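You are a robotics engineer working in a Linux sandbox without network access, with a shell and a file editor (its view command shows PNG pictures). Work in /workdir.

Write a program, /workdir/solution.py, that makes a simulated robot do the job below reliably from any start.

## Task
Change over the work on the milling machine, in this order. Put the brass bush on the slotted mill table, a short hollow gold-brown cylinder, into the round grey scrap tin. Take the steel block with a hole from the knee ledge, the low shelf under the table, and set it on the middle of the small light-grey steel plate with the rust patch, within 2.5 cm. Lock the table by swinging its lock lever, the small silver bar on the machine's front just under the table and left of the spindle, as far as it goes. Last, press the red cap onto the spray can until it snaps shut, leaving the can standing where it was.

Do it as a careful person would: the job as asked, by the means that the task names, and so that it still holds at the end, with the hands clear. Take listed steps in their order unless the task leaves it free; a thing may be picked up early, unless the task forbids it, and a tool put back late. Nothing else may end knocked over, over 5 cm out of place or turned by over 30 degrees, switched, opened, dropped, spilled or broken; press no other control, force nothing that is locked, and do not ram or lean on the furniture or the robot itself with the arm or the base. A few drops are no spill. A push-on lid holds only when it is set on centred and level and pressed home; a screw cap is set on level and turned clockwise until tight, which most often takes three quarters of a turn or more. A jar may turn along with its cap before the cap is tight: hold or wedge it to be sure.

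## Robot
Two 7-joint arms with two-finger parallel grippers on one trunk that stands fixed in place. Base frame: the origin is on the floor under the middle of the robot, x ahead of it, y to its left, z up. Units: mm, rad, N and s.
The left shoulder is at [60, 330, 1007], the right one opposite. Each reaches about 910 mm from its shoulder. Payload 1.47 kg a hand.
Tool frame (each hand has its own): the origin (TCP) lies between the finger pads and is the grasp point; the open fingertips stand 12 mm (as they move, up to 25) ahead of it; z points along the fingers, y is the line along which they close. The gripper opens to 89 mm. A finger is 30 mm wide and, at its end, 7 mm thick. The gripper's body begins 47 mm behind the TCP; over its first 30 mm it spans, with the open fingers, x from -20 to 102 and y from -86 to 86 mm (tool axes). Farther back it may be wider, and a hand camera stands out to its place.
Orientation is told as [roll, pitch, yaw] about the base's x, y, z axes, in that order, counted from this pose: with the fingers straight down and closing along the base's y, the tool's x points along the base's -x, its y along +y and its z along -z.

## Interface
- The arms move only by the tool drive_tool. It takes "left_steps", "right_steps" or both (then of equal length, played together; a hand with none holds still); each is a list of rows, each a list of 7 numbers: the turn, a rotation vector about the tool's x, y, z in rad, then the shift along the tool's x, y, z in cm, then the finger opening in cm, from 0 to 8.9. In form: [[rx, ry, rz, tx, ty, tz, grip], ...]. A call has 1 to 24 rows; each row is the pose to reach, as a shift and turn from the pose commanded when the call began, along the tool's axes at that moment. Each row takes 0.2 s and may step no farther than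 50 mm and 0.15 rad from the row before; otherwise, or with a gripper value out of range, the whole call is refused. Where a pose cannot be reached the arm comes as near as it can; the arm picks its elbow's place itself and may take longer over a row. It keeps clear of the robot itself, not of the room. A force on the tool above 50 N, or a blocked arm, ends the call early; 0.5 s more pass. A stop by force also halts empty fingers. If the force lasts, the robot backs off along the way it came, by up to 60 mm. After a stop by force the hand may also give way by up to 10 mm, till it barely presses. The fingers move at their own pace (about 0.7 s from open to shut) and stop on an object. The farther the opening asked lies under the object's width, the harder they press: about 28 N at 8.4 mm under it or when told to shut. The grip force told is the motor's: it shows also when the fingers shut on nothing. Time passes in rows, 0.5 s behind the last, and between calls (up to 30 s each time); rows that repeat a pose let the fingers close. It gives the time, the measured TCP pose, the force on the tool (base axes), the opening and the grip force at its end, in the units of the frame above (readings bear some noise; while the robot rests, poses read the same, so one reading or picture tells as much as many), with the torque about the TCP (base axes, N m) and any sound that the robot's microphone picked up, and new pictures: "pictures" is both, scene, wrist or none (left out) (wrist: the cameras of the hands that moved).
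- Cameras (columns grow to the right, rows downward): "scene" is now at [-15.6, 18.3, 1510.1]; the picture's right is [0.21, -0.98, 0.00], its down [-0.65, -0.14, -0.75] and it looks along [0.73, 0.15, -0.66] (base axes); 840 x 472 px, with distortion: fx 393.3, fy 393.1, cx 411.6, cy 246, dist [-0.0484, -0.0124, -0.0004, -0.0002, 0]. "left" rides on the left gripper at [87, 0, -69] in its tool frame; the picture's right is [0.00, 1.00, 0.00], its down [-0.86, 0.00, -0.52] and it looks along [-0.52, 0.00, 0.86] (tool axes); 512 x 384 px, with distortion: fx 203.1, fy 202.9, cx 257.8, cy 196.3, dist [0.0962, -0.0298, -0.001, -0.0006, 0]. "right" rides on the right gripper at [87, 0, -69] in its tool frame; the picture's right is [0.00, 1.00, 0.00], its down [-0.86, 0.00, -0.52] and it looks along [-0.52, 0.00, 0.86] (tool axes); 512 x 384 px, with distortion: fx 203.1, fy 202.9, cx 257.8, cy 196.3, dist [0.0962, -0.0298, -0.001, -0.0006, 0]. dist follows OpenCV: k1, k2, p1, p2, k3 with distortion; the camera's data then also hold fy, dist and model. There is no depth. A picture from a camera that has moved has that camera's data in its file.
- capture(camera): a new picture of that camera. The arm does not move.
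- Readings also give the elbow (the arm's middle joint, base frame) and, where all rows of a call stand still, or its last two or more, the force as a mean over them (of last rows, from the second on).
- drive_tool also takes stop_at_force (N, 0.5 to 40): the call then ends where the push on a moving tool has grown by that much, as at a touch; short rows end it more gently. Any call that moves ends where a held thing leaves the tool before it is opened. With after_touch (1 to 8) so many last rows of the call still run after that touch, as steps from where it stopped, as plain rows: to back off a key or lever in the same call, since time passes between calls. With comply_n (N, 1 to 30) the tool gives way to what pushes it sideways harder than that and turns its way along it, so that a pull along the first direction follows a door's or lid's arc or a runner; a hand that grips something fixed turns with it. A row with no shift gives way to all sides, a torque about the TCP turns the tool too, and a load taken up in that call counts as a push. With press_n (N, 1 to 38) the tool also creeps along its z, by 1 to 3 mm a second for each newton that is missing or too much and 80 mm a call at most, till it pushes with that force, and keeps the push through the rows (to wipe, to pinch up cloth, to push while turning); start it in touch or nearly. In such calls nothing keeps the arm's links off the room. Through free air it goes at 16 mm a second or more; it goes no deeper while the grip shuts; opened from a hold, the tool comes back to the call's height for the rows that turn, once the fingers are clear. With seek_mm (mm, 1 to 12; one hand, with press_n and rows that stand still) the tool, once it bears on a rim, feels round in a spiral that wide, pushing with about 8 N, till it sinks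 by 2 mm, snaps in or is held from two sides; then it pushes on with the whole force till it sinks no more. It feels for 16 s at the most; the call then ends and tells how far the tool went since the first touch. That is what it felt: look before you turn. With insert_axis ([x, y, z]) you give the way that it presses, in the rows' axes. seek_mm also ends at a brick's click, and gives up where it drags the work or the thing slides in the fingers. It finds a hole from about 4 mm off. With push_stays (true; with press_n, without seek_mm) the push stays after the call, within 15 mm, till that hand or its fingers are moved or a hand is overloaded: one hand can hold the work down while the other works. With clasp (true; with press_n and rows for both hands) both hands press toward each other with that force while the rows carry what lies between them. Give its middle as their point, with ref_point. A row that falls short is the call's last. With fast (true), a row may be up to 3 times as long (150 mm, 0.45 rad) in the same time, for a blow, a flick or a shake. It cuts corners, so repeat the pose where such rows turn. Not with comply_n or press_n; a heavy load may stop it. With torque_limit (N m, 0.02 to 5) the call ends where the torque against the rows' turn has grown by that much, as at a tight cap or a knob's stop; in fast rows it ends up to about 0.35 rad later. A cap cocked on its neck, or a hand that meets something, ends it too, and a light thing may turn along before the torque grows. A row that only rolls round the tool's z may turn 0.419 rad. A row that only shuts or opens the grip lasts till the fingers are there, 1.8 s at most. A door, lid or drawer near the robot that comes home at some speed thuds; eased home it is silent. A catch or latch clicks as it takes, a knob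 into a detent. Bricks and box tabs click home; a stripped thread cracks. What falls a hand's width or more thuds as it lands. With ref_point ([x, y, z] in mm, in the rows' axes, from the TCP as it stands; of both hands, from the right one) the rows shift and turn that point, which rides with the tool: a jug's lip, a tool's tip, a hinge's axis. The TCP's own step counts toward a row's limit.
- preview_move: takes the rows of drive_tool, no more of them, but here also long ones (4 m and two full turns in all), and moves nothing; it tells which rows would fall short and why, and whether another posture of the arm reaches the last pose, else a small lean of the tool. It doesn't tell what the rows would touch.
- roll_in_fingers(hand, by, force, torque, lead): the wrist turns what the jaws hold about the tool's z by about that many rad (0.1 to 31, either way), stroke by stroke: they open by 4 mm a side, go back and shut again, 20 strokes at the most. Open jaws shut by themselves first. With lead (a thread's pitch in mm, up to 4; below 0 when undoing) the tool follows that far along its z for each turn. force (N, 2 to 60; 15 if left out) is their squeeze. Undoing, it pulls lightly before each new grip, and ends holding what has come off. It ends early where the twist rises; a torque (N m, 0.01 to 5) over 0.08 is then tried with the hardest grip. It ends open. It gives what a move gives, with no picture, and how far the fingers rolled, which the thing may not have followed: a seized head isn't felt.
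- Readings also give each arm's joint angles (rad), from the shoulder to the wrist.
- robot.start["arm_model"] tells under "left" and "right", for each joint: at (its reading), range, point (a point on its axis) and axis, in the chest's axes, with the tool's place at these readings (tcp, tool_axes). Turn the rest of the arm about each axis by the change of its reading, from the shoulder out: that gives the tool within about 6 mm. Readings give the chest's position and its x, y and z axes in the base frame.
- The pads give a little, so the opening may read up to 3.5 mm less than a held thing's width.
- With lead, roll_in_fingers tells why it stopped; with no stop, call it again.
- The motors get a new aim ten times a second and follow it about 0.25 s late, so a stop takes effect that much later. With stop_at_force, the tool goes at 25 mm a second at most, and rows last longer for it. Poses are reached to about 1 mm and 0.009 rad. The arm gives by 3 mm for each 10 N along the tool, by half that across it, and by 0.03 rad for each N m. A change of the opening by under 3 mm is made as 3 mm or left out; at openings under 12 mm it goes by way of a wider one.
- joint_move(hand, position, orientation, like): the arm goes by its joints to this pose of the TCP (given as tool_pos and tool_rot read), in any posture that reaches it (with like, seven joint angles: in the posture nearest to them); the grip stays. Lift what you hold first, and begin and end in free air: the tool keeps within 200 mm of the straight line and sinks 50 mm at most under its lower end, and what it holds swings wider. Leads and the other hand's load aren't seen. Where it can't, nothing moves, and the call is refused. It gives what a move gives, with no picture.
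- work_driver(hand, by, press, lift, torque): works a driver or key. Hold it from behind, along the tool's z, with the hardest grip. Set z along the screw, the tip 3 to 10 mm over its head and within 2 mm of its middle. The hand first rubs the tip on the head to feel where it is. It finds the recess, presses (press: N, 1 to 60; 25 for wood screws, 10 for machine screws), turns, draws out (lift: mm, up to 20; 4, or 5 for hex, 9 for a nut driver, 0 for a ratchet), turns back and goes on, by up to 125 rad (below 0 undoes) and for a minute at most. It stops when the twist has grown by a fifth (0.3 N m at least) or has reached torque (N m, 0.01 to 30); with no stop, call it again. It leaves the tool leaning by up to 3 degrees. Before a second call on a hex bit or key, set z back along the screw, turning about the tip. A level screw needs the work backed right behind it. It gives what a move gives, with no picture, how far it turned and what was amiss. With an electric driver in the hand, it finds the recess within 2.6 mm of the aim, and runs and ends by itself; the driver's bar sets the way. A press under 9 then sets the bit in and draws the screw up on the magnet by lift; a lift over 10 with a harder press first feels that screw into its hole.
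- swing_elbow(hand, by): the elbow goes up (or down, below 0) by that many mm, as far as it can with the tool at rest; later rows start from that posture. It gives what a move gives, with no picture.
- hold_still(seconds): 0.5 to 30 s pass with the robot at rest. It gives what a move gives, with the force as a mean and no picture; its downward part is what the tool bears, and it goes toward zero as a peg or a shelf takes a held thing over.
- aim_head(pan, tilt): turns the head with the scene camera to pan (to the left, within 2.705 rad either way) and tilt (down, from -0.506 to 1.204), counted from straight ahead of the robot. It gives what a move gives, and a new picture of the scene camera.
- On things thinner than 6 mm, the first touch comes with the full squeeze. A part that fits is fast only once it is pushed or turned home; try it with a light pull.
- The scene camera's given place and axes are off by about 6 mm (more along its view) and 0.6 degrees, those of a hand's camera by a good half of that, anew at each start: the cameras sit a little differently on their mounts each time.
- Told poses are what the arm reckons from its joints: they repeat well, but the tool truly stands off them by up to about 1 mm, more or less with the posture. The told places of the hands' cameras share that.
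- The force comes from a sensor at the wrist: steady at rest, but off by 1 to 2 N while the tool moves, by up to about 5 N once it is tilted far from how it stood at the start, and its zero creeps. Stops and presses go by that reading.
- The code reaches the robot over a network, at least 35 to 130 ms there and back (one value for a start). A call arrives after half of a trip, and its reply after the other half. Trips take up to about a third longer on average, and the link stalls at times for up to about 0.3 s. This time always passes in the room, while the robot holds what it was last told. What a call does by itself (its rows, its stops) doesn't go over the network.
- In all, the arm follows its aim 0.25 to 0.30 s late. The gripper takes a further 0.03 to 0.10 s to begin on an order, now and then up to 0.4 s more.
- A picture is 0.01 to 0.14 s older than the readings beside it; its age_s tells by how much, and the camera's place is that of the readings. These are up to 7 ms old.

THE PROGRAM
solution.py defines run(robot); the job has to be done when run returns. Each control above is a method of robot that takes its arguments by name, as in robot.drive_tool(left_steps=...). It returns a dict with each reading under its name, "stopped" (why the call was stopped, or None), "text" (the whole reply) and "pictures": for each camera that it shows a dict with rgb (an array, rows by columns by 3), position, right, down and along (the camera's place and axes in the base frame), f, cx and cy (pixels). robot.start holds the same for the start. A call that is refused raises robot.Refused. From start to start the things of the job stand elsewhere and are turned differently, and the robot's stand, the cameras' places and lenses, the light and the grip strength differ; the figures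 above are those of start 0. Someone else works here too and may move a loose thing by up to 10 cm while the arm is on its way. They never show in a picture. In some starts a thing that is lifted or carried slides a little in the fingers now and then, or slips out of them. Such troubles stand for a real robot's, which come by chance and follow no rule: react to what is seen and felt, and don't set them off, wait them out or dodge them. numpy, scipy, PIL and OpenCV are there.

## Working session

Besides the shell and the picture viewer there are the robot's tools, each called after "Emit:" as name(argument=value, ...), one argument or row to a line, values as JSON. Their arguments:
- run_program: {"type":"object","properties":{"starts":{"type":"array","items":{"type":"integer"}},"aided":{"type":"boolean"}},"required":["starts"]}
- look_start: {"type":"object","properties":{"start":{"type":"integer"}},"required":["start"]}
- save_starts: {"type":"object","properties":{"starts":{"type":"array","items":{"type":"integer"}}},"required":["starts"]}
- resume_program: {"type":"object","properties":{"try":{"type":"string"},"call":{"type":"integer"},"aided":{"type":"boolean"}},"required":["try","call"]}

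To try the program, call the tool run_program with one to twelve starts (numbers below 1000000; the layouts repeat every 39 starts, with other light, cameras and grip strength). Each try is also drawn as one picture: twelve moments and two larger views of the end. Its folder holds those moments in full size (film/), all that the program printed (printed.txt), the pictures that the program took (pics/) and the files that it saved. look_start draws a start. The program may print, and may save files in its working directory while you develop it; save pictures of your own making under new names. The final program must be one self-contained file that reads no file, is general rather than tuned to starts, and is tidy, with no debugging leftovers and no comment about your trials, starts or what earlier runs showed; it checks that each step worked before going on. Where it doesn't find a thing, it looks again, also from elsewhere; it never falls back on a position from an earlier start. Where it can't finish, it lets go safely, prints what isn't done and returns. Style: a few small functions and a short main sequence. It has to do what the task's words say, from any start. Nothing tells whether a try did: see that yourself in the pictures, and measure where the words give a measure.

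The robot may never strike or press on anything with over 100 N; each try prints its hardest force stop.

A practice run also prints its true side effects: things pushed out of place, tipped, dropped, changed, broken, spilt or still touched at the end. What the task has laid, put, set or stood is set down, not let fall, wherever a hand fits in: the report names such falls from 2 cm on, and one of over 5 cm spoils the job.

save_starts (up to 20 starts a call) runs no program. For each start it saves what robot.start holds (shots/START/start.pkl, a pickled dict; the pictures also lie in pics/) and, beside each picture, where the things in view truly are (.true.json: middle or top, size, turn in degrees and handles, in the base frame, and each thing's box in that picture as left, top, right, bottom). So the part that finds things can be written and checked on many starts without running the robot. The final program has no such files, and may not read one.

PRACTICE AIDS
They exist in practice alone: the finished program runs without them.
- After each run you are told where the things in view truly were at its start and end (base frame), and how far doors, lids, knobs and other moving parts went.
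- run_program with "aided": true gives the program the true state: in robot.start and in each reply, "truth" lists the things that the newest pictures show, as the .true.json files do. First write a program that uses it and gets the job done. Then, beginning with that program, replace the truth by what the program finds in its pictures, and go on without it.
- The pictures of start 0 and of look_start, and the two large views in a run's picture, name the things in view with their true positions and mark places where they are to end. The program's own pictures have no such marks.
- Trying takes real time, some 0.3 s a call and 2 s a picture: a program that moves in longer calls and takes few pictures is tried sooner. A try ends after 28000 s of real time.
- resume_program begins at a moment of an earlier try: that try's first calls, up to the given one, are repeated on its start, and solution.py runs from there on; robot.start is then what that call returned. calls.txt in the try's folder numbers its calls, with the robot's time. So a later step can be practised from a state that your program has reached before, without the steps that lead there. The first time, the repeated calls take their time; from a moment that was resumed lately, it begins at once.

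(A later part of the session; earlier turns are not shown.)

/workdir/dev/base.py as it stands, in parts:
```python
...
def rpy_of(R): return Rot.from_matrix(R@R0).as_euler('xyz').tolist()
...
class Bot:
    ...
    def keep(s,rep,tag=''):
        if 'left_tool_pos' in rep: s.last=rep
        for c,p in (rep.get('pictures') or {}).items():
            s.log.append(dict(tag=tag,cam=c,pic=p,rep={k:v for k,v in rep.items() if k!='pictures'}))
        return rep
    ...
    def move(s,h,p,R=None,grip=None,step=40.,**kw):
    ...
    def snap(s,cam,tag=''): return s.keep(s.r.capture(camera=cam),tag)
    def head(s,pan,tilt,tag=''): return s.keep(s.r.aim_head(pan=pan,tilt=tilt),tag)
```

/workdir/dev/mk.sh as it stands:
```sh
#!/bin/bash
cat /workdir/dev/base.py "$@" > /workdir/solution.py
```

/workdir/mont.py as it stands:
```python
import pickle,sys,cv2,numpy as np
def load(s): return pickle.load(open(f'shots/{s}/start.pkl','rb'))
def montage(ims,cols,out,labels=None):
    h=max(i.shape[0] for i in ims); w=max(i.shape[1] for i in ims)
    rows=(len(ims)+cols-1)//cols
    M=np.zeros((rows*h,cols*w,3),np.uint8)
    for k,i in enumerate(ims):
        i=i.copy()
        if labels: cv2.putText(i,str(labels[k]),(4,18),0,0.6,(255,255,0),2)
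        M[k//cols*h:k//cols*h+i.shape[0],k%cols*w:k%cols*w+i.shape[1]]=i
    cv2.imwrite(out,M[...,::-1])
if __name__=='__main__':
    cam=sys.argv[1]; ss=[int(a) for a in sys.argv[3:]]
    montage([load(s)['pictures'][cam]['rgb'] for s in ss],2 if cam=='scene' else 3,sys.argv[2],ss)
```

View /workdir/v/a.png

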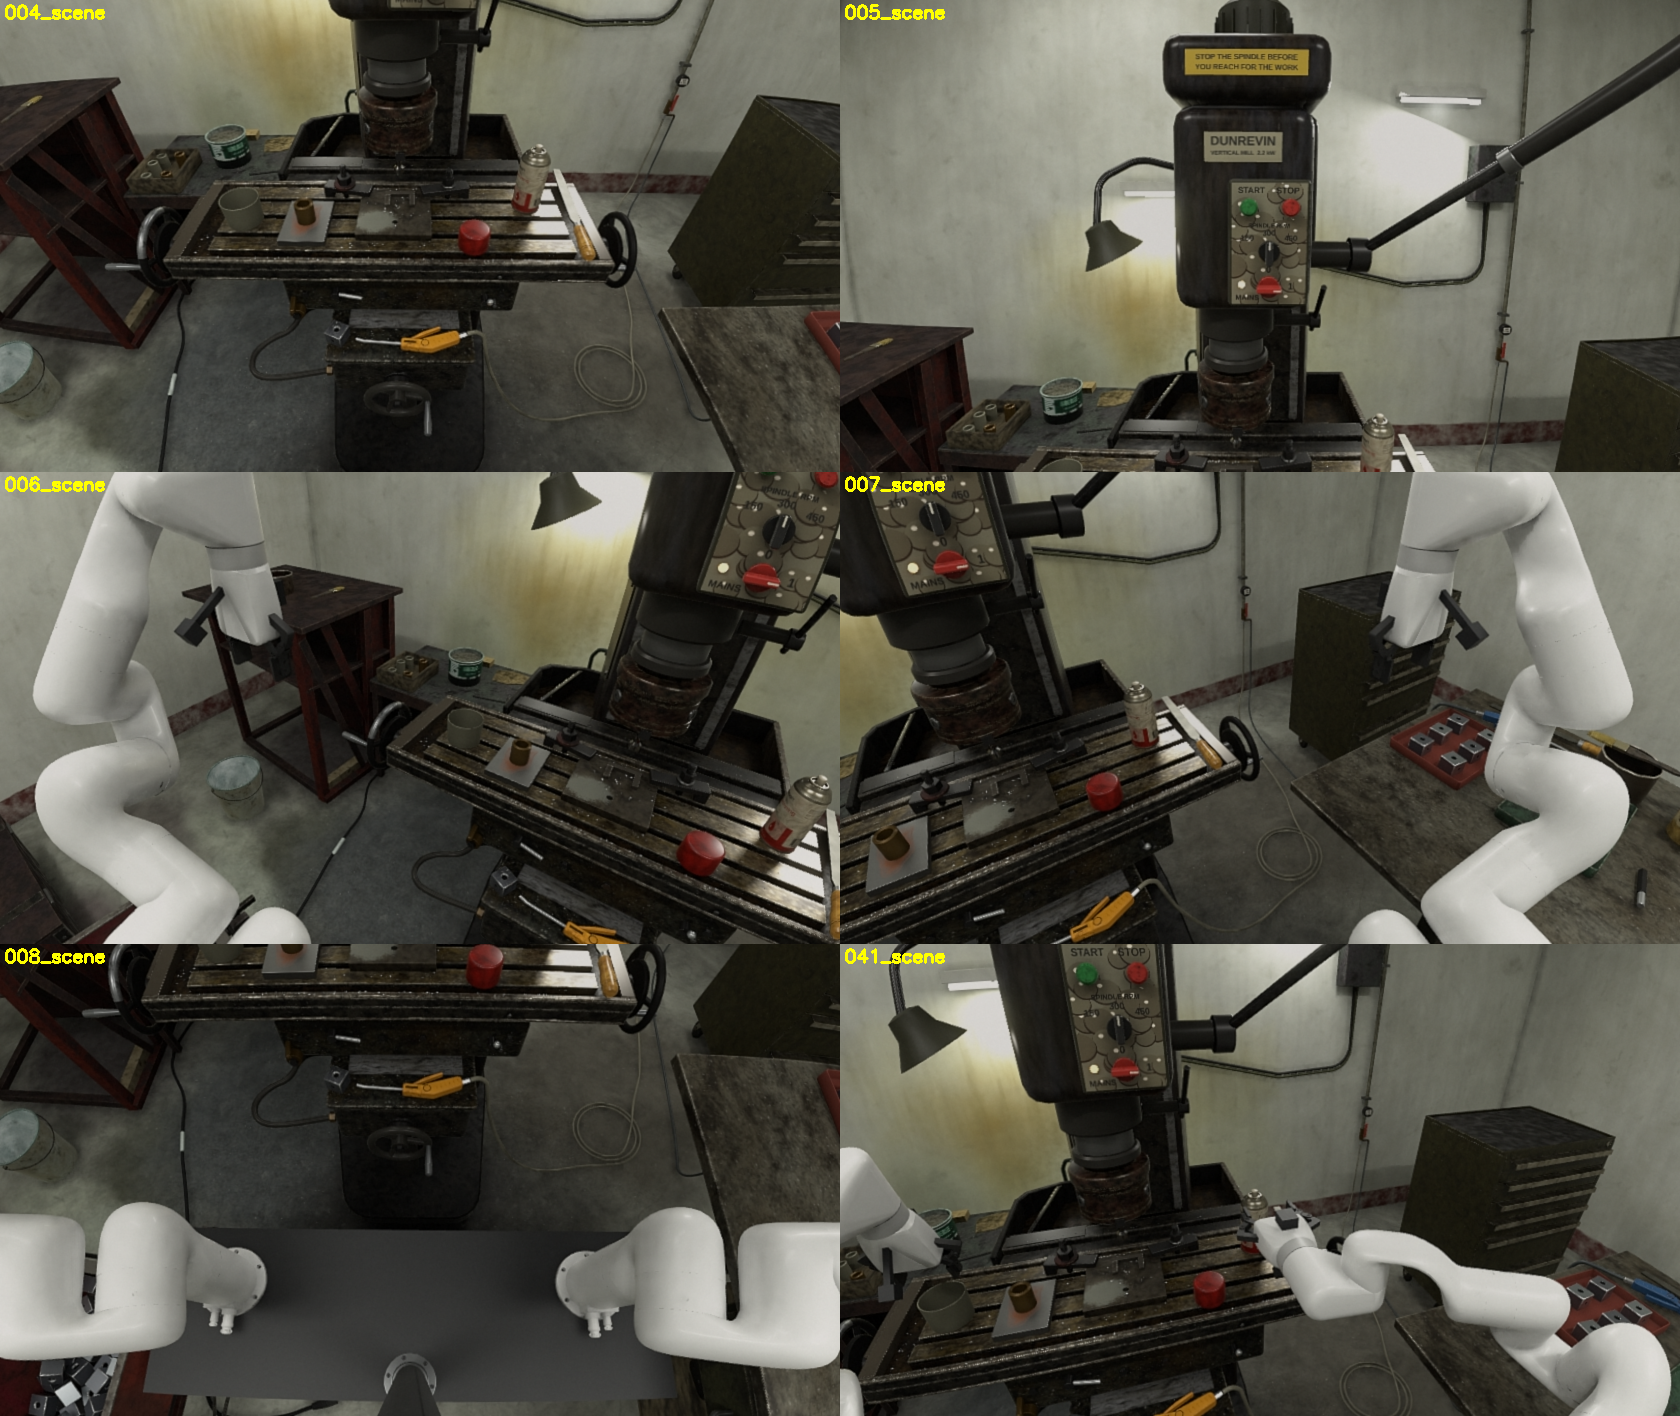

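View /workdir/v/b.png

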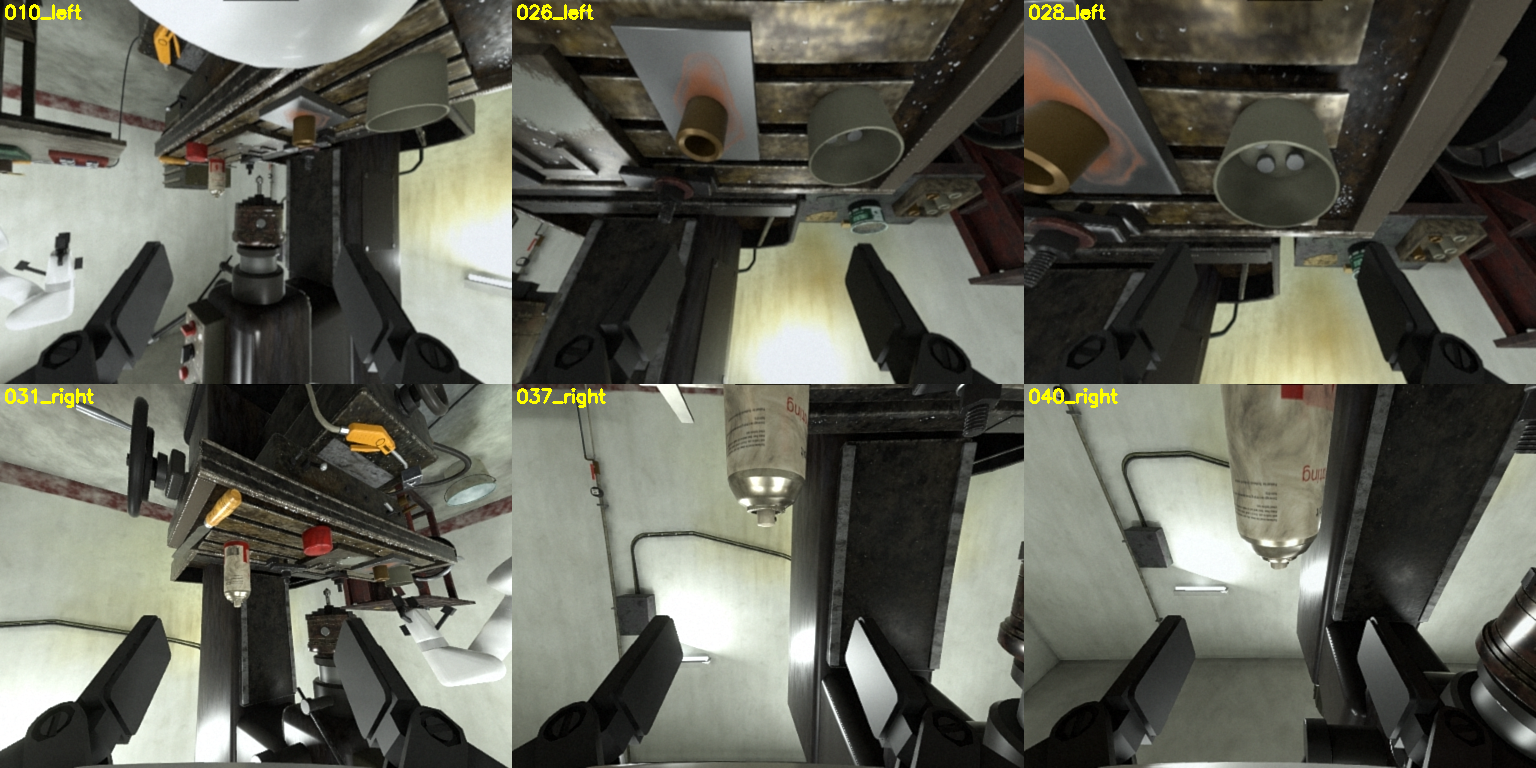

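```bash
cd /workdir; cat > cam.py <<'E'
import numpy as np, cv2, json, pickle
def loadpic(path):
    d=json.load(open(path+'.json')); d={k:(np.array(v) if isinstance(v,list) else v) for k,v in d.items()}
    d['rgb']=cv2.imread(path+'.png')[...,::-1].copy(); return d
def project(c,P):
    P=np.asarray(P,float); d=P-c['position']
    z=np.maximum(d@c['along'],1e-3); x=d@c['right']/z; y=d@c['down']/z
    k1,k2,p1,p2,k3=c['dist']; r2=x*x+y*y; rr=np.minimum(r2,3.)
    g=1+k1*rr+k2*rr**2+k3*rr**3
    u=x*g+2*p1*x*y+p2*(rr+2*x*x); v=y*g+p1*(rr+2*y*y)+2*p2*x*y
    return np.stack([c['f']*u+c['cx'],c['fy']*v+c['cy']],-1)
def ray(c,uv):
    K=np.array([[c['f'],0,c['cx']],[0,c['fy'],c['cy']],[0,0,1]])
    uv=np.asarray(uv,float)
    n=cv2.undistortPointsIter(uv.reshape(-1,1,2),K,np.array(c['dist'],float),None,None,(3,50,1e-8)).reshape(-1,2)
    d=n[:,:1]*c['right']+n[:,1:]*c['down']+c['along']
    return (d/np.linalg.norm(d,axis=1,keepdims=True)).reshape(uv.shape[:-1]+(3,))
def hit(c,uv,val,axis=2):
    d=ray(c,uv); t=(val-c['position'][axis])/d[...,axis]
    return c['position']+d*t[...,None]
def tri(obs):
    A=np.zeros((3,3)); b=np.zeros(3)
    for c,uv in obs:
        d=ray(c,uv); M=np.eye(3)-np.outer(d,d); A+=M; b+=M@c['position']
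    P=np.linalg.solve(A,b); return P,[np.round(project(c,P)-uv,1) for c,uv in obs]
def ortho(c,z,x0,x1,y0,y1,res):
    xs=np.arange(x1,x0,-res); ys=np.arange(y1,y0,-res)
    P=np.stack(np.broadcast_arrays(xs[:,None],ys[None,:],z),-1)
    uv=project(c,P).astype(np.float32)
    return cv2.remap(c['rgb'],uv[...,0],uv[...,1],cv2.INTER_CUBIC)
def gam(im,g=0.6): return (255*(im/255.)**g).astype(np.uint8)
def crop(im,x0,y0,x1,y1,k=4,g=0.6,grid=20):
    o=cv2.resize(gam(im[y0:y1,x0:x1],g),None,fx=k,fy=k,interpolation=cv2.INTER_CUBIC)
    if grid:
        for x in range((x0//grid+1)*grid,x1,grid):
            X=int((x-x0+.5)*k); cv2.line(o,(X,0),(X,6),(255,255,0),1); cv2.putText(o,str(x),(X-12,18),0,0.38,(255,255,0),1)
        for y in range((y0//grid+1)*grid,y1,grid):
            Y=int((y-y0+.5)*k); cv2.line(o,(0,Y),(6,Y),(255,255,0),1); cv2.putText(o,str(y),(8,Y+4),0,0.38,(255,255,0),1)
    return o
def save(n,im): cv2.imwrite(n,np.ascontiguousarray(im[...,::-1]))
E
cat > kin.py <<'E'
import numpy as np, pickle
from scipy.spatial.transform import Rotation as Rot
R0=np.diag([-1.,1.,-1.])
def rmat(rpy): return Rot.from_euler('xyz',rpy).as_matrix()@R0
def orient(yaw=0.,tilt=0.,spin=0.):
    return Rot.from_euler('z',yaw).as_matrix()@Rot.from_euler('y',-tilt).as_matrix()@R0@Rot.from_euler('z',spin).as_matrix()
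def rod(a,t):
    K=np.array([[0,-a[2],a[1]],[a[2],0,-a[0]],[-a[1],a[0],0]]); return np.eye(3)+np.sin(t)*K+(1-np.cos(t))*K@K
class Arm:
    def __init__(s,start,h):
        m=start['arm_model'][h]; s.at=np.array(m['at']); s.rng=np.array(m['range']); o=np.array(start['chest position'])
        s.pt=np.array(m['point'])+o; s.ax=np.array(m['axis']); s.ax/=np.linalg.norm(s.ax,axis=1,keepdims=True); s.tcp=np.array(m['tcp'])+o; s.T=np.array(m['tool_axes']).T
    def fk(s,q):
        R=np.eye(3); t=np.zeros(3); P=[]; A=[]
        for i in range(7):
            P.append(R@s.pt[i]+t); A.append(R@s.ax[i])
            Ri=rod(s.ax[i],q[i]-s.at[i]); t=R@(s.pt[i]-Ri@s.pt[i])+t; R=R@Ri
        return R@s.tcp+t,R@s.T,np.array(P),np.array(A)
    def ik(s,p,R,q,it=100,pref=None):
        q=np.array(q,float)
        for k in range(it):
            p0,Rc,P,A=s.fk(q)
            e=np.r_[(p-p0)/300,Rot.from_matrix(R@Rc.T).as_rotvec()]
            if np.linalg.norm(e)<1e-3 and (pref is None or k>30): return q,True
            J=np.vstack([np.cross(A,p0-P).T/300,A.T])
            Ji=J.T@np.linalg.inv(J@J.T+1e-3*np.eye(6))
            dq=Ji@e
            if pref is not None and k<=30: dq+=(np.eye(7)-Ji@J)@(pref-q)*0.2
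            dq*=min(1,0.3/np.abs(dq).max())
            q=np.clip(q+dq,s.rng[:,0]+.02,s.rng[:,1]-.02)
        return q,False
E
python3 -c "
from cam import *; from kin import *
c=loadpic('runs/003_start0/pics/004_scene')
save('v/a.png',crop(c['rgb'],90,130,660,400,3))
st=pickle.load(open('shots/0/start.pkl','rb'))
np.set_printoptions(precision=1,suppress=True)
for h in ('left','right'):
    a=Arm(st,h); p,R,P,A=a.fk(np.zeros(7)); print(p,R,P,A,sep='\n')
a=Arm(st,'left'); print(a.fk([2.487, -1.681, -0.621, 1.475, -2.1, 2.225, -2.69])[0])
a=Arm(st,'right'); print(a.fk([1.742, -1.323, -1.351, 2.386, -2.834, 1.004, -1.534])[0])
"
```

```text
[ -40.9  329.9 1889.2]
[[-1.  0. -0.]
 [-0. -1.  0.]
 [-0.  0.  1.]]
[[  60.1  329.9 1007. ]
 [  60.1  329.9 1007. ]
 [  60.1  329.9 1300. ]
 [ 112.6  330.  1300. ]
 [  35.1  329.9 1642.5]
 [  35.1  329.9 1642.5]
 [ -40.8  329.9 1739.5]]
[[ 0.  0. -1.]
 [ 0.  1.  0.]
 [-0. -0. -1.]
 [ 0.  1. -0.]
 [-0.  0. -1.]
 [-0.  1.  0.]
 [ 0. -0. -1.]]
[ -40.9 -330.2 1889.3]
[[-1.  0.  0.]
 [-0. -1. -0.]
 [ 0. -0.  1.]]
[[  60.1 -330.1 1007. ]
 [  60.1 -330.1 1007. ]
 [  60.1 -330.1 1300. ]
 [ 112.6 -330.2 1300. ]
 [  35.1 -330.2 1642.5]
 [  35.1 -330.2 1642.5]
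 [ -40.9 -330.2 1739.5]]
[[ 0.  0.  1.]
 [ 0.  1.  0.]
 [-0. -0.  1.]
 [-0.  1. -0.]
 [-0. -0.  1.]
 [-0.  1.  0.]
 [ 0. -0.  1.]]
[ 680.9  383.2 1059.7]
[ 650.  -270.3 1100.1]
```

View /workdir/v/a.png

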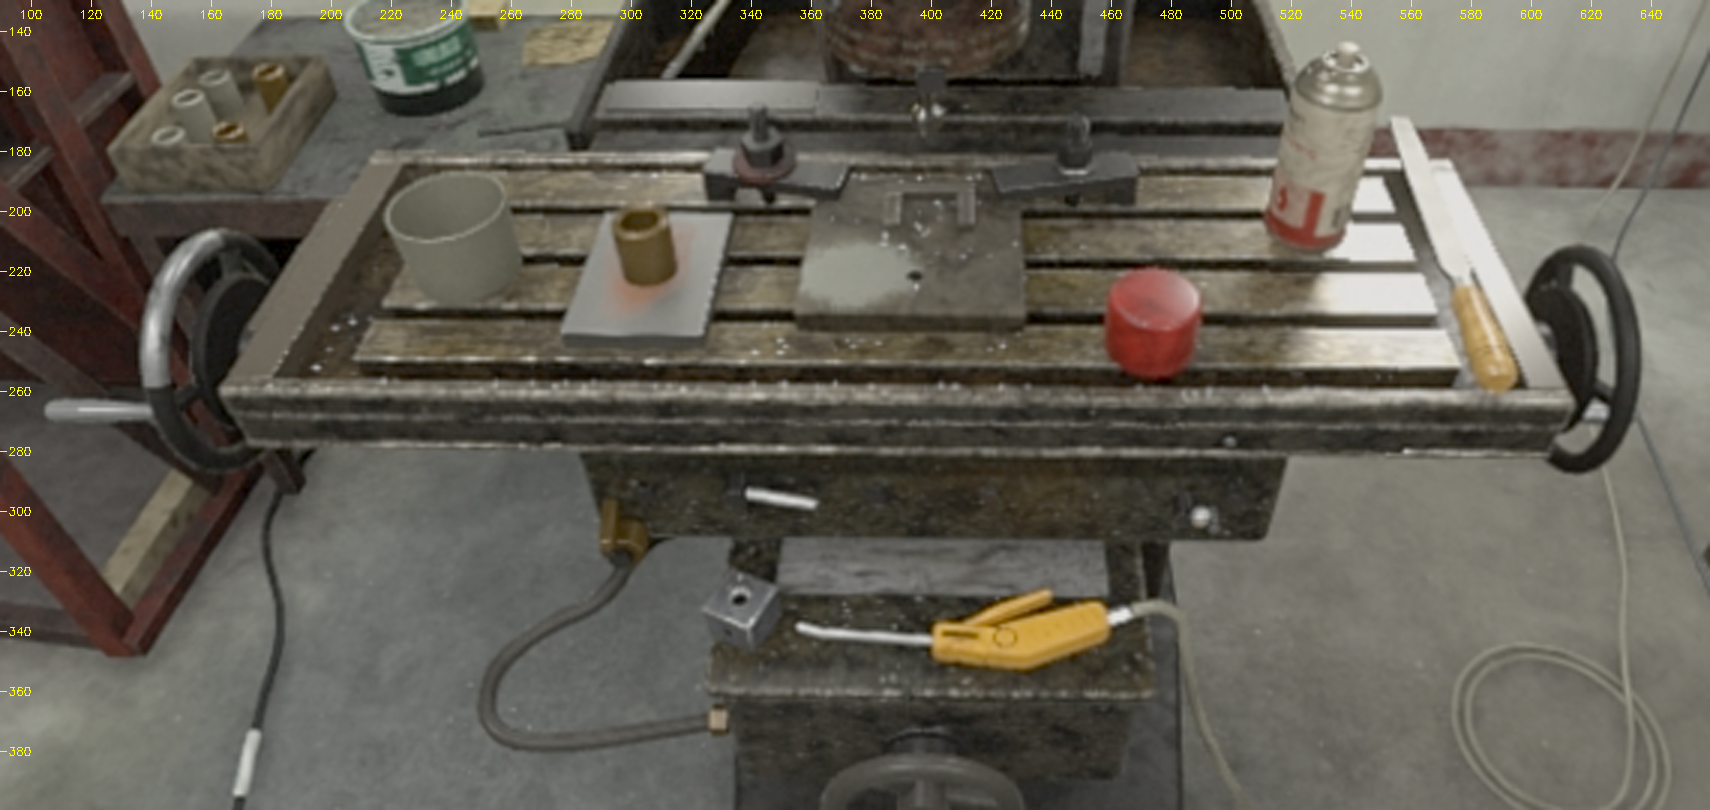

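```bash
cd /workdir; python3 -c "
from cam import *
np.set_printoptions(precision=0,suppress=True)
P='runs/003_start0/pics/'
c=loadpic(P+'004_scene')
for n,p in dict(bushtop=[665,235,1001],lid=[605,-130,985],block=[509,170,764],lever=[561,130,815],piv=[570,175,815],can=[745,-270,1101],tin=[684,383,1000]).items(): print(n,np.round(project(c,p),1).tolist())
for n,uv,z in [('tabFL',(164,259),940),('tabFR',(613,263),940),('tabBL',(214,181),940),('tabBR',(573,183),940),('ledgeFL',(325,359),728),('ledgeFR',(474,361),728),('ledgeB',(400,328),728),('nozzle',(357,339),735),('gun',(400,343),740),('gun2',(459,336),740),('fixFL',(355,239),940),('fixFR',(431,239),940),('slot1',(270,252),940),('slot2',(270,235),940),('slot3',(270,216),940),('slot4',(270,199),940),('slotendL',(208,250),940),('slotendR',(576,253),940),('bench',(660,309),900),('bench',(660,309),850),('bench',(740,471),850)]: print(n,hit(c,uv,z))
print('table low edge',hit(c,(400,280),540,0), hit(c,(400,280),545,0))
print('saddle low',hit(c,(290,309),575,0),hit(c,(513,309),575,0))
print('stud',hit(c,(342,164),740,0),hit(c,(449,168),740,0))
print('cutter',hit(c,(399,175),725,0),hit(c,(363,150),725,0),hit(c,(434,140),725,0))
c=loadpic(P+'005_scene')
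print(c['position'])
for n,uv,x in [('headBL',(342,305),570),('headBR',(470,305),570),('headTL',(335,115),570),('hub',(472,253),750),('hub',(531,240),750),('hub',(531,272),750),('lamp',(246,270),800),('lamp',(302,240),800),('lamp',(246,270),700),('lamp',(302,240),700)]: print(n,hit(c,uv,x,0))
c6=loadpic(P+'006_scene'); c41=loadpic(P+'041_scene')
print(tri([(c,(259,222)),(c6,(554,3)),(c41,(58,68))]))
print(tri([(c,(246,270)),(c6,(532,57)),(c41,(63,128))]))
c4=loadpic(P+'004_scene');c7=loadpic(P+'007_scene'); 
import pickle
l=[loadpic('shots/0/pics/000_'+k) for k in ('scene','left','right')]
save('v/a.png',np.hstack([crop(l[1]['rgb'],0,0,512,384,2,grid=40),crop(l[2]['rgb'],0,0,512,384,2,grid=40)]))
"
```

```text
bushtop [302.7, 202.8]
lid [474.9, 226.5]
block [337.0, 328.0]
lever [354.7, 296.0]
piv [335.6, 292.9]
can [538.2, 142.8]
tin [238.1, 198.2]
tabFL [554. 518. 940.]
tabFR [ 543. -413.  940.]
tabBL [843. 518. 940.]
tabBR [ 833. -417.  940.]
ledgeFL [451. 194. 728.]
ledgeFR [ 446. -138.  728.]
ledgeB [535.  28. 728.]
nozzle [499. 126. 735.]
gun [486.  27. 740.]
gun2 [ 504. -109.  740.]
fixFL [616. 123. 940.]
fixFR [616. -41. 940.]
slot1 [575. 297. 940.]
slot2 [629. 312. 940.]
slot3 [696. 329. 940.]
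slot4 [763. 347. 940.]
slotendL [581. 433. 940.]
slotendR [ 573. -344.  940.]
bench [ 455. -490.  900.]
bench [ 493. -531.  850.]
bench [ 164. -524.  850.]
table low edge [540.  25. 893.] [545.  25. 887.]
saddle low [575. 296. 748.] [ 575. -245.  749.]
stud [ 740.  154. 1051.] [ 740.  -82. 1041.]
cutter [ 725.   28. 1032.] [ 725.  103. 1094.] [ 725.  -46. 1117.]
[  -4.    0. 1565.]
headBL [ 570.  106. 1388.]
headBR [ 570.  -88. 1388.]
headTL [ 570.  109. 1666.]
hub [ 750. -117. 1437.]
hub [ 750. -231. 1463.]
hub [ 750. -234. 1399.]
lamp [ 800.  349. 1392.]
lamp [ 800.  227. 1456.]
lamp [ 700.  306. 1414.]
lamp [ 700.  199. 1470.]
(array([ 634.,  253., 1505.]), [array([-1.,  2.]), array([ 0., -3.]), array([3., 1.])])
(array([ 632.,  274., 1428.]), [array([1., 0.]), array([-0., -2.]), array([-0.,  1.])])
```

View /workdir/v/a.png

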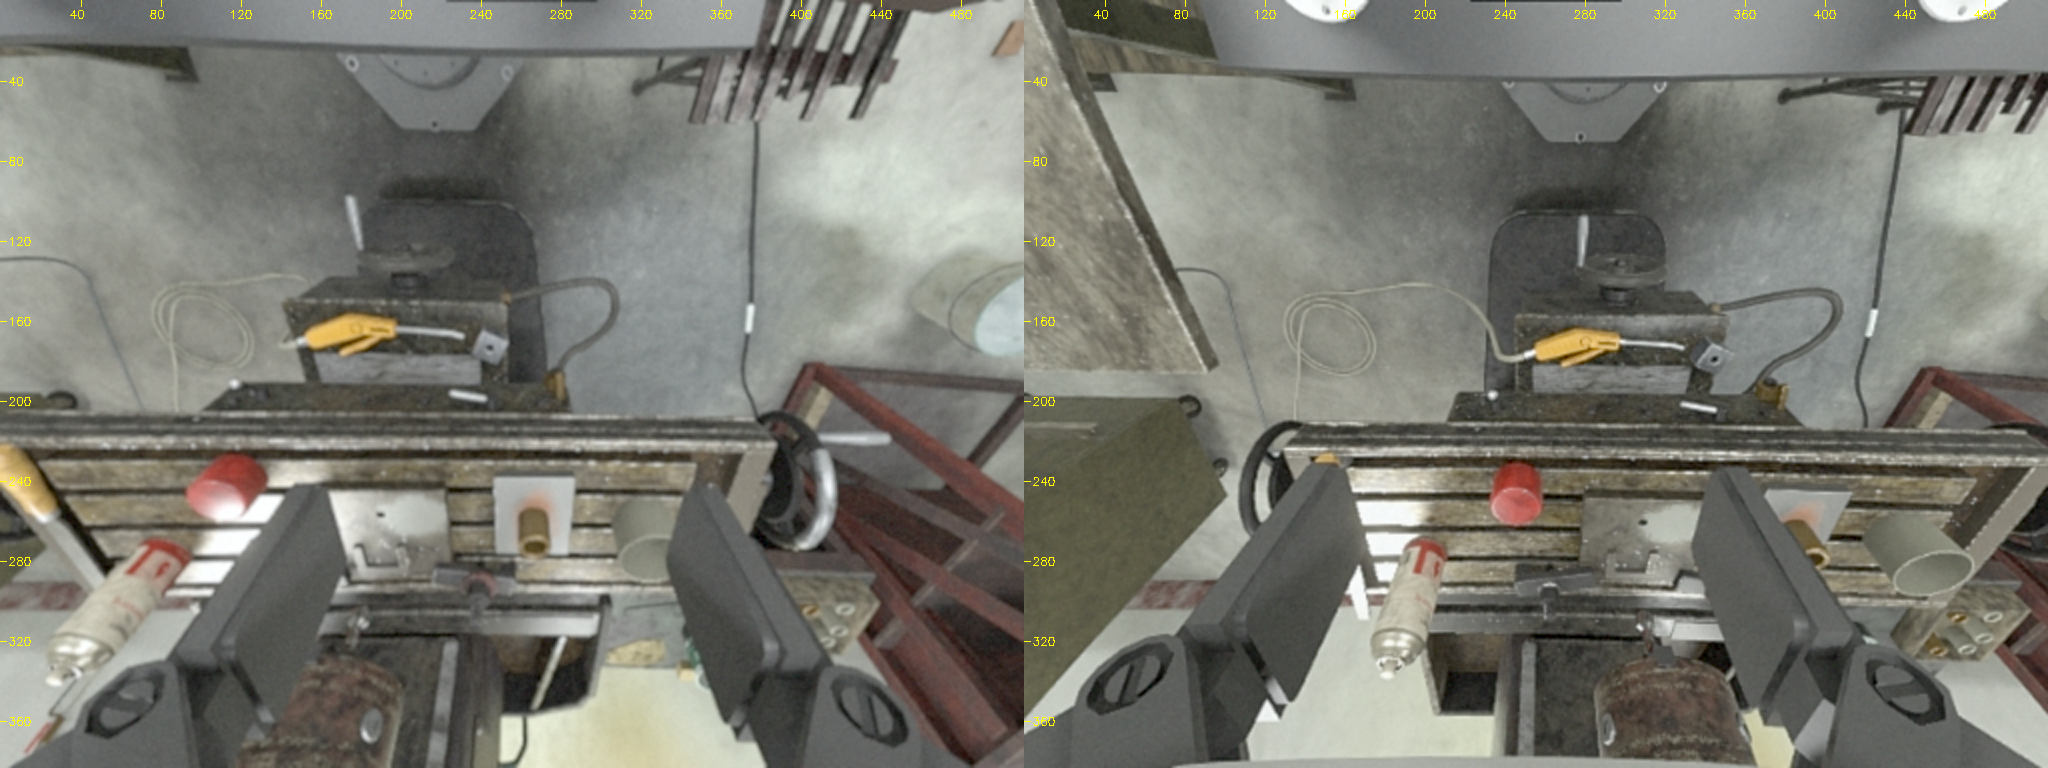

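```bash
cd /workdir; cat > t1.py <<'E'
from kin import *
np.set_printoptions(precision=3,suppress=True,linewidth=150)
st=pickle.load(open('shots/0/start.pkl','rb'))
def follow(a,q,p,R,n=20):
    p0,Rc,_,_=a.fk(q); rv=Rot.from_matrix(R@Rc.T).as_rotvec()
    for k in range(1,n+1):
        q,ok=a.ik(p0+(np.array(p)-p0)*k/n,Rot.from_rotvec(rv*k/n).as_matrix()@Rc,q)
    return q,ok
a=Arm(st,'left')
print(follow(a,a.at,[300,560,1250],orient()),[1.377, -1.025, -0.6, 1.374, -0.911, 2.487, -2.906])
print(follow(a,np.array([1.377, -1.025, -0.6, 1.374, -0.911, 2.487, -2.906]),[420,400,1150],orient(-.9,1)),[2.904, -2.014, 0.604, 2.21, -1.618, 2.686, -3.054])
print(follow(a,np.array([2.374, -1.562, -0.091, 2.037, -1.382, 2.716, -2.026]),[630,300,1120],orient(0,.5)),[2.524, -1.684, -0.569, 1.77, -2.058, 2.255, -2.454])
a=Arm(st,'right')
print(follow(a,a.at,[300,-560,1250],orient()),[1.361, -1.018, -0.611, 1.379, -0.897, 2.471, -2.909])
print(follow(a,np.array([1.435, -1.36, -0.524, 2.473, -1.415, 1.405, -2.14]),[650,-270,1170],orient(0,1.2)),[1.798, -1.171, -1.094, 2.154, -2.018, 1.063, -1.969])
for s in range(0,40):
    d=pickle.load(open(f'shots/{s}/start.pkl','rb'))
    if s in (1,3,7,14,19,20,35): print(s,d['left_joint angles'],d['right_joint angles'])
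for h,y in (('left',330),('right',-330)):
  a=Arm(st,h)
  for sp in (0,np.pi):
    print(h,sp,a.ik(np.array([600,y,1050]),orient(0,.4,sp),[0,.2,0,1.7,0,.9,-2.9 if sp==0 else 0]))
E
python3 t1.py
```

```text
(array([ 1.267, -0.962, -0.658,  1.395, -0.84 ,  2.403, -2.98 ]), True) [1.377, -1.025, -0.6, 1.374, -0.911, 2.487, -2.906]
(array([ 1.813, -2.005, -0.368,  2.268, -1.17 ,  1.828, -3.034]), False) [2.904, -2.014, 0.604, 2.21, -1.618, 2.686, -3.054]
(array([ 2.518, -1.69 , -0.572,  1.78 , -2.065,  2.255, -2.451]), True) [2.524, -1.684, -0.569, 1.77, -2.058, 2.255, -2.454]
(array([ 1.189, -0.915, -0.692,  1.407, -0.789,  2.348, -3.034]), True) [1.361, -1.018, -0.611, 1.379, -0.897, 2.471, -2.909]
(array([ 1.794, -1.173, -1.096,  2.159, -2.027,  1.061, -1.965]), True) [1.798, -1.171, -1.094, 2.154, -2.018, 1.063, -1.969]
1 [0.944, -0.389, -0.173, 1.325, -0.084, 2.201, -2.405] [0.586, -0.133, 0.054, 1.468, 0.007, 1.805, -2.499]
3 [0.908, -0.414, -0.143, 1.47, -0.066, 2.082, -2.398] [0.682, -0.262, 0.075, 1.511, 0.021, 1.888, -2.381]
7 [0.771, 0.0, 0.175, 1.323, 0.0, 1.82, -2.197] [-1.051, -0.62, 0.311, 1.515, 0.223, 2.215, 2.482]
14 [-0.991, -0.344, 0.061, 1.428, 0.023, 2.056, 2.22] [0.922, -0.22, -0.258, 1.545, -0.058, 1.81, -2.485]
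19 [1.251, -0.71, -0.424, 1.744, -0.307, 2.044, -2.365] [0.63, -0.052, 0.063, 1.384, 0.003, 1.812, -2.447]
20 [0.873, -0.051, 0.044, 1.381, 0.003, 1.812, -2.227] [-1.028, -0.635, 0.328, 1.559, 0.232, 2.182, 2.513]
35 [-0.571, -0.15, -0.258, 1.478, -0.038, 1.81, 2.306] [0.693, -0.267, 0.038, 1.41, 0.01, 1.997, -2.407]
left 0 (array([ 0.403, -0.093, -0.39 ,  2.038, -0.054,  0.79 , -3.034]), False)
left 3.141592653589793 (array([-0.   , -0.086, -0.   ,  2.039,  0.   ,  0.789, -0.   ]), True)
right 0 (array([ 0.403, -0.093, -0.389,  2.039, -0.054,  0.79 , -3.034]), False)
right 3.141592653589793 (array([ 0.   , -0.086,  0.   ,  2.039, -0.   ,  0.789,  0.   ]), True)
```

```bash
cd /workdir; sed -n '/^def rod/,$p' kin.py >> dev/base.py; cat >> dev/base.py <<'E'
PI=np.pi
def top(yaw,tilt): return orient(np.radians(yaw),np.radians(tilt),PI)
def jm(b,h,p,R):
    a=Arm(b.r.start,h); p=np.array(p,float); w=p-247*R[:,2]-a.pt[0]; az=math.atan2(w[1],w[0])*a.ax[0][2]
    pref=np.array([az,0,0,1.8,0,1.,0]); q,ok=a.ik(p,R,pref,pref=pref)
    try: rep=b.keep(b.r.joint_move(hand=h,position=p.tolist(),orientation=rpy_of(R),like=q.tolist()))
    except b.r.Refused as e: print('refused',e,np.round(q,2),ok); return
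    print('jm',h,p,np.round(q,2),ok,'->',rep[h+'_joint angles'],rep[h+'_tool_pos'],rep['stopped'],rep['clock']); return rep
E
cat > dev/e2.py <<'E'
def run(robot):
    b=Bot(robot)
    print(robot.preview_move(left_steps=[[0,0,0,0,10,0,8.9]]))
    print(jm(b,'left',[420,350,1150],top(0,30))['text'])
    jm(b,'right',[420,-350,1150],top(0,30))
    b.head(0,0.7,'park'); b.snap('left'); b.snap('right')
    b.move('right',[400,-120,1150],top(60,70)); b.move('left',[420,150,1150],top(0,50)); b.snap('right','handside')
    b.move('left',[420,150,1150],top(0,50),grip=5.6); b.snap('right','handside56'); b.snap('scene')
    b.move('left',[420,150,1150],top(0,50),grip=0); b.snap('right','handside0'); b.snap('left','closed')
    b.move('right',[420,-350,1150],top(0,30))
    b.move('left',[450,165,950],top(0,55),grip=8.9); b.snap('left','ledge950')
    b.move('left',[470,165,850],top(0,55)); b.snap('left','ledge850')
    b.move('left',[470,165,800],top(0,65)); b.snap('left','ledge800')
    b.move('left',[440,200,830],top(0,60))
    b.move('left',[480,290,800],top(-45,70)); b.snap('left','side'); b.snap('scene')
    b.move('left',[440,250,900],top(0,55)); b.move('left',[440,250,1100],top(0,40))
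    b.move('left',[600,300,1120],top(0,30)); b.snap('left','survey')
    b.move('left',[640,235,1050],top(0,20)); b.snap('left','bush')
    b.move('left',[660,383,1060],top(0,20)); b.snap('left','tin')
    b.move('right',[540,-200,1170],top(0,45)); b.snap('right','survey')
    b.move('right',[660,-270,1170],top(0,45)); b.snap('right','can')
    b.move('right',[720,-270,1140],top(0,45)); b.snap('right','can'); b.snap('scene')
    b.move('right',[540,-200,1170],top(0,45))
    b.move('right',[570,-130,1030],top(0,45)); b.snap('right','cap')
    b.save()
E
dev/mk.sh dev/e2.py
```

```text
(no output)
```

Emit:
run_program(
  starts=[0],
)

```text
start 0: the program ran to its end; ended at 46 s after 44 calls; force stops 0; side effects: none; picture: runs/004_start0/film.png
truly, at the start (base frame, mm): blind bush middle [665.0, 235.0, 978.0], turned -90.0 degrees; scrap tin middle [684.0, 383.0, 970.0], turned -37.0 degrees; half-chamfered steel block middle [509.0, 170.0, 746.0], turned -115.0 degrees; steel plate middle [665.0, 235.0, 948.0], turned -90.0 degrees; table lock lever middle [570.0, 165.0, 815.0], turned to 0.0 degrees (shut 0.0, open 70.0); penetrating oil can middle [745.0, -270.0, 1021.0], turned -165.0 degrees; mains switch middle [558.0, -25.0, 1422.0], turned to 90.0 degrees (shut 0.0, open 90.0); speed dial middle [558.0, -25.0, 1475.0], turned to 0.0 degrees (shut -50.0, open 50.0); quill lock lever middle [693.0, -98.0, 1332.0], turned to 0.0 degrees (shut 0.0, open 80.0); quill middle [725.0, 30.0, 1292.0], slid to -0.0 (shut 0.0, open 60.0); lid middle [605.0, -130.0, 963.0], turned -90.0 degrees; spindle middle [725.0, 30.0, 1168.0], turned to 0.0 degrees (shut 0.0, open 360.0)
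truly, at the end (base frame, mm): blind bush middle [665.0, 235.0, 978.0], turned -90.0 degrees; scrap tin middle [684.0, 383.0, 970.0], turned -37.0 degrees; half-chamfered steel block middle [509.0, 170.0, 746.0], turned -115.0 degrees; steel plate middle [665.0, 235.0, 948.0], turned -90.0 degrees; table lock lever middle [570.0, 165.0, 815.0], turned to 0.0 degrees (shut 0.0, open 70.0); penetrating oil can middle [745.0, -270.0, 1021.0], turned -165.0 degrees; lid middle [605.0, -130.0, 963.0], turned -90.0 degrees; steel slug middle [673.0, 368.0, 948.0], turned -37.0 degrees; steel slug middle [699.0, 371.0, 948.0], turned -37.0 degrees; steel slug middle [669.0, 394.0, 948.0], turned -37.0 degrees; steel slug middle [696.0, 398.0, 948.0], turned -37.0 degrees; saddle lock lever middle [563.0, -172.0, 805.0], turned to 0.0 degrees (shut 0.0, open 70.0); mill table middle [699.0, 54.0, 911.0], slid to 0.0 (shut -60.0, open 60.0); spindle middle [725.0, 30.0, 1168.0], turned to 0.0 degrees (shut 0.0, open 360.0); flat file middle [731.0, -376.0, 947.0], turned -94.0 degrees; saddle middle [715.0, 25.0, 806.0], slid to 0.0 (shut -20.0, open 40.0)
truly, parts that move: table lock lever turns from 0 (shut) to 70 (open) degrees: 0 at the start, 0 to 0 on the way, 0 at the end; mains switch turns from 0 (shut) to 90 (open) degrees: 90 at the start, 90 to 90 on the way, 90 at the end; speed dial turns from -50 (shut) to 50 (open) degrees: 0 at the start, 0 to 0 on the way, 0 at the end; quill lock lever turns from 0 (shut) to 80 (open) degrees: 0 at the start, 0 to 0 on the way, 0 at the end; quill slides from 0 (shut) to 60 (open) mm: -0 at the start, -0 to -0 on the way, -0 at the end; spindle turns from 0 (shut) to 360 (open) degrees: 0 at the start, 0 to 0 on the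 way, 0 at the end; left table handwheel turns from 0 (shut) to 360 (open) degrees: 0 at the start, 0 to 0 on the way, 0 at the end; right table handwheel turns from 0 (shut) to 360 (open) degrees: 0 at the start, 0 to 0 on the way, 0 at the end
017, 2.37, 0.035, 1.035, -0.086] elb [-111.1, -322.1, 1250.1]
left -> [450 165 950] err [ 0.3  0.3 -0.6] stop None F [-0.1, -0.4, 0.5] w 88.9 q [-0.452, -0.689, 1.084, 2.944, 0.066, -0.223, 0.703] elb [-70.1, 214.9, 1248.9]
left -> [470 165 850] err [0.  0.2 0.3] stop None F [-0.2, 0.2, 0.1] w 88.9 q [-1.162, -0.848, 1.772, 2.883, -0.094, -0.641, 1.101] elb [17.0, 102.1, 1193.1]
left -> [470 165 800] err [ 0.   0.3 -0.7] stop None F [-0.1, 0.3, 0.2] w 88.9 q [-1.258, -1.248, 2.129, 2.824, 0.25, -0.853, 1.314] elb [14.0, 42.8, 1073.0]
left -> [440 200 830] err [-0.1 -0.6  1. ] stop None F [-0.2, 0.3, 0.5] w 88.9 q [-1.588, -0.66, 2.361, 2.962, 0.483, -1.018, 0.637] elb [101.1, 120.8, 1216.1]
left -> [480 290 800] err [-0.6 -4.6  1.9] stop None F [-0.2, 0.1, -0.5] w 88.9 q [-3.056, -0.934, 2.649, 2.499, -1.023, -1.655, 0.019] elb [323.9, 333.0, 1143.9]
left -> [440 250 900] err [-0.1  0.4 -0.5] stop None F [-0.1, -0.7, 0.4] w 88.9 q [-2.155, 0.099, 2.74, 3.054, 0.688, -0.834, -0.168] elb [87.2, 326.0, 1302.8]
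left -> [ 440  250 1100] err [-0.9 -0.9  0.4] stop None F [0.0, 0.1, 0.2] w 88.9 q [-1.717, 0.525, 2.524, 2.15, 2.218, -1.059, -2.023] elb [73.8, 443.1, 1282.1]
left -> [ 600  300 1120] err [ 1.5  0.4 -0.1] stop None F [0.1, 0.3, 0.2] w 88.9 q [-0.63, 0.611, 1.354, 1.196, 2.265, -1.306, -2.585] elb [234.0, 393.0, 1240.0]
left -> [ 640  235 1050] err [-0.5  0.2  0.4] stop None F [-0.4, 0.4, 0.5] w 88.9 q [-0.021, 0.984, 1.169, 0.513, 2.035, -1.592, -2.688] elb [315.9, 287.0, 1152.1]
left -> [ 660  383 1060] err [ -9.9 -60.3  -4.8] stop None F [-0.1, -0.1, 0.2] w 88.9 q [-0.176, 1.014, 1.293, 0.45, 1.965, -1.607, -2.868] elb [320.9, 325.0, 1150.1]
right -> [ 540 -200 1170] err [ 0.7  0.1 -0.8] stop None F [-0.2, 0.0, 0.8] w 88.9 q [-0.126, -0.475, 0.382, 2.227, -0.051, 0.6, 0.316] elb [-27.1, -299.0, 1289.9]
right -> [ 660 -270 1170] err [-0.6 -0.8  0. ] stop None F [-1.0, -0.3, 1.3] w 88.9 q [-0.195, -0.103, 0.298, 1.925, -0.099, 0.534, 0.178] elb [82.9, -318.9, 1304.0]
right -> [ 720 -270 1140] err [ 0.3  0.8 -0.2] stop None F [-0.9, 0.3, 0.5] w 88.9 q [-0.185, 0.12, 0.304, 1.761, -0.23, 0.492, 0.26] elb [146.1, -329.9, 1292.0]
right -> [ 540 -200 1170] err [-0.5 -0.1  0.8] stop None F [-0.3, -0.2, 1.3] w 88.9 q [-0.079, -0.473, 0.342, 2.232, -0.091, 0.597, 0.346] elb [-28.0, -305.0, 1289.9]
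right -> [ 570 -130 1030] err [ 0.1 -0.1 -0.5] stop None F [-0.4, 0.2, 1.0] w 88.9 q [-0.428, -0.22, 0.799, 2.334, -0.545, 0.267, 0.897] elb [50.2, -283.9, 1301.2]
```

```bash
cd /workdir; grep -v '^left_\|^right_\|^chest\|^head' runs/004_start0/printed.txt | head -16 | cut -c1-260; P=runs/004_start0/pics; ls $P/*.png | xargs -n1 basename | tr '\n' ' '; python3 - <<'E'
import pickle
from mont import montage
from cam import *
L=pickle.load(open('runs/004_start0/log.pkl','rb'))
w=[l for l in L if l['cam']!='scene']
montage([gam(l['pic']['rgb'],.8) for l in w],4,'v/a.png',[str(i)+l['tag'] for i,l in enumerate(L) if l['cam']!='scene'])
montage([l['pic']['rgb'] for l in L if l['cam']=='scene'],2,'v/b.png')
E
```

```text
{'stopped': None, 'text': 'every row is in reach', 'every row is in reach': '', 'pictures': {}}
jm left [ 420.  350. 1150.] [-0.05 -0.79 -0.02  2.37  0.02  1.04 -0.07] True -> [-0.038, -0.792, -0.024, 2.368, 0.012, 1.042, -0.065] [419.7, 350.2, 1149.9] None 3.5
clock: 3.5
jm right [ 420. -350. 1150.] [-0.05 -0.79 -0.02  2.37  0.02  1.04 -0.07] True -> [-0.045, -0.791, -0.021, 2.367, 0.023, 1.045, -0.073] [419.8, -350.1, 1150.0] None 7.0
right -> [ 400 -120 1150] err [ 1.4 -0.1  0.4] stop None F [-0.9, 0.4, 1.7] w 88.9 q [1.016, -1.028, -0.51, 2.766, 0.48, 0.243, -0.977] elb [-38.0, -536.8, 1197.8]
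left -> [ 420  150 1150] err [-0.4 -0.2  0.1] stop None F [-0.3, 0.0, 0.3] w 88.9 q [-0.035, -0.915, 0.513, 2.536, 0.077, 0.632, 0.428] elb [-142.9, 297.0, 1222.0]
left -> [ 420  150 1150] err [0.6 0.1 0. ] stop None F [0.0, 0.2, 0.4] w 56.1 q [-0.033, -0.913, 0.51, 2.536, 0.077, 0.63, 0.426] elb [-142.9, 297.9, 1222.9]
left -> [ 420  150 1150] err [-0.5 -0.3  0.7] stop None F [0.3, -0.1, 0.1] w 0.0 q [-0.037, -0.918, 0.515, 2.534, 0.077, 0.635, 0.433] elb [-143.9, 297.1, 1220.9]
right -> [ 420 -350 1150] err [ 1.   0.1 -0.4] stop None F [-0.1, 0.4, 0.3] w 88.9 q [-0.054, -0.791, -0.017, 2.37, 0.035, 1.035, -0.086] elb [-111.1, -322.1, 1250.1]
left -> [450 165 950] err [ 0.3  0.3 -0.6] stop None F [-0.1, -0.4, 0.5] w 88.9 q [-0.452, -0.689, 1.084, 2.944, 0.066, -0.223, 0.703] elb [-70.1, 214.9, 1248.9]
left -> [470 165 850] err [0.  0.2 0.3] stop None F [-0.2, 0.2, 0.1] w 88.9 q [-1.162, -0.848, 1.772, 2.883, -0.094, -0.641, 1.101] elb [17.0, 102.1, 1193.1]
left -> [470 165 800] err [ 0.   0.3 -0.7] stop None F [-0.1, 0.3, 0.2] w 88.9 q [-1.258, -1.248, 2.129, 2.824, 0.25, -0.853, 1.314] elb [14.0, 42.8, 1073.0]
left -> [440 200 830] err [-0.1 -0.6  1. ] stop None F [-0.2, 0.3, 0.5] w 88.9 q [-1.588, -0.66, 2.361, 2.962, 0.483, -1.018, 0.637] elb [101.1, 120.8, 1216.1]
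left -> [480 290 800] err [-0.6 -4.6  1.9] stop None F [-0.2, 0.1, -0.5] w 88.9 q [-3.056, -0.934, 2.649, 2.499, -1.023, -1.655, 0.019] elb [323.9, 333.0, 1143.9]
left -> [440 250 900] err [-0.1  0.4 -0.5] stop None F [-0.1, -0.7, 0.4] w 88.9 q [-2.155, 0.099, 2.74, 3.054, 0.688, -0.834, -0.168] elb [87.2, 326.0, 1302.8]
left -> [ 440  250 1100] err [-0.9 -0.9  0.4] stop None F [0.0, 0.1, 0.2] w 88.9 q [-1.717, 0.525, 2.524, 2.15, 2.218, -1.059, -2.023] elb [73.8, 443.1, 1282.1]
000_left.png 000_right.png 000_scene.png 005_scene.png 006_left.png 007_right.png 010_right.png 013_right.png 014_scene.png 016_right.png 017_left.png 021_left.png 023_left.png 025_left.png 029_left.png 030_scene.png 035_left.png 037_left.png 039_left.png 041_right.png 044_right.png 046_right.png 047_scene.png 050_right.png 
```

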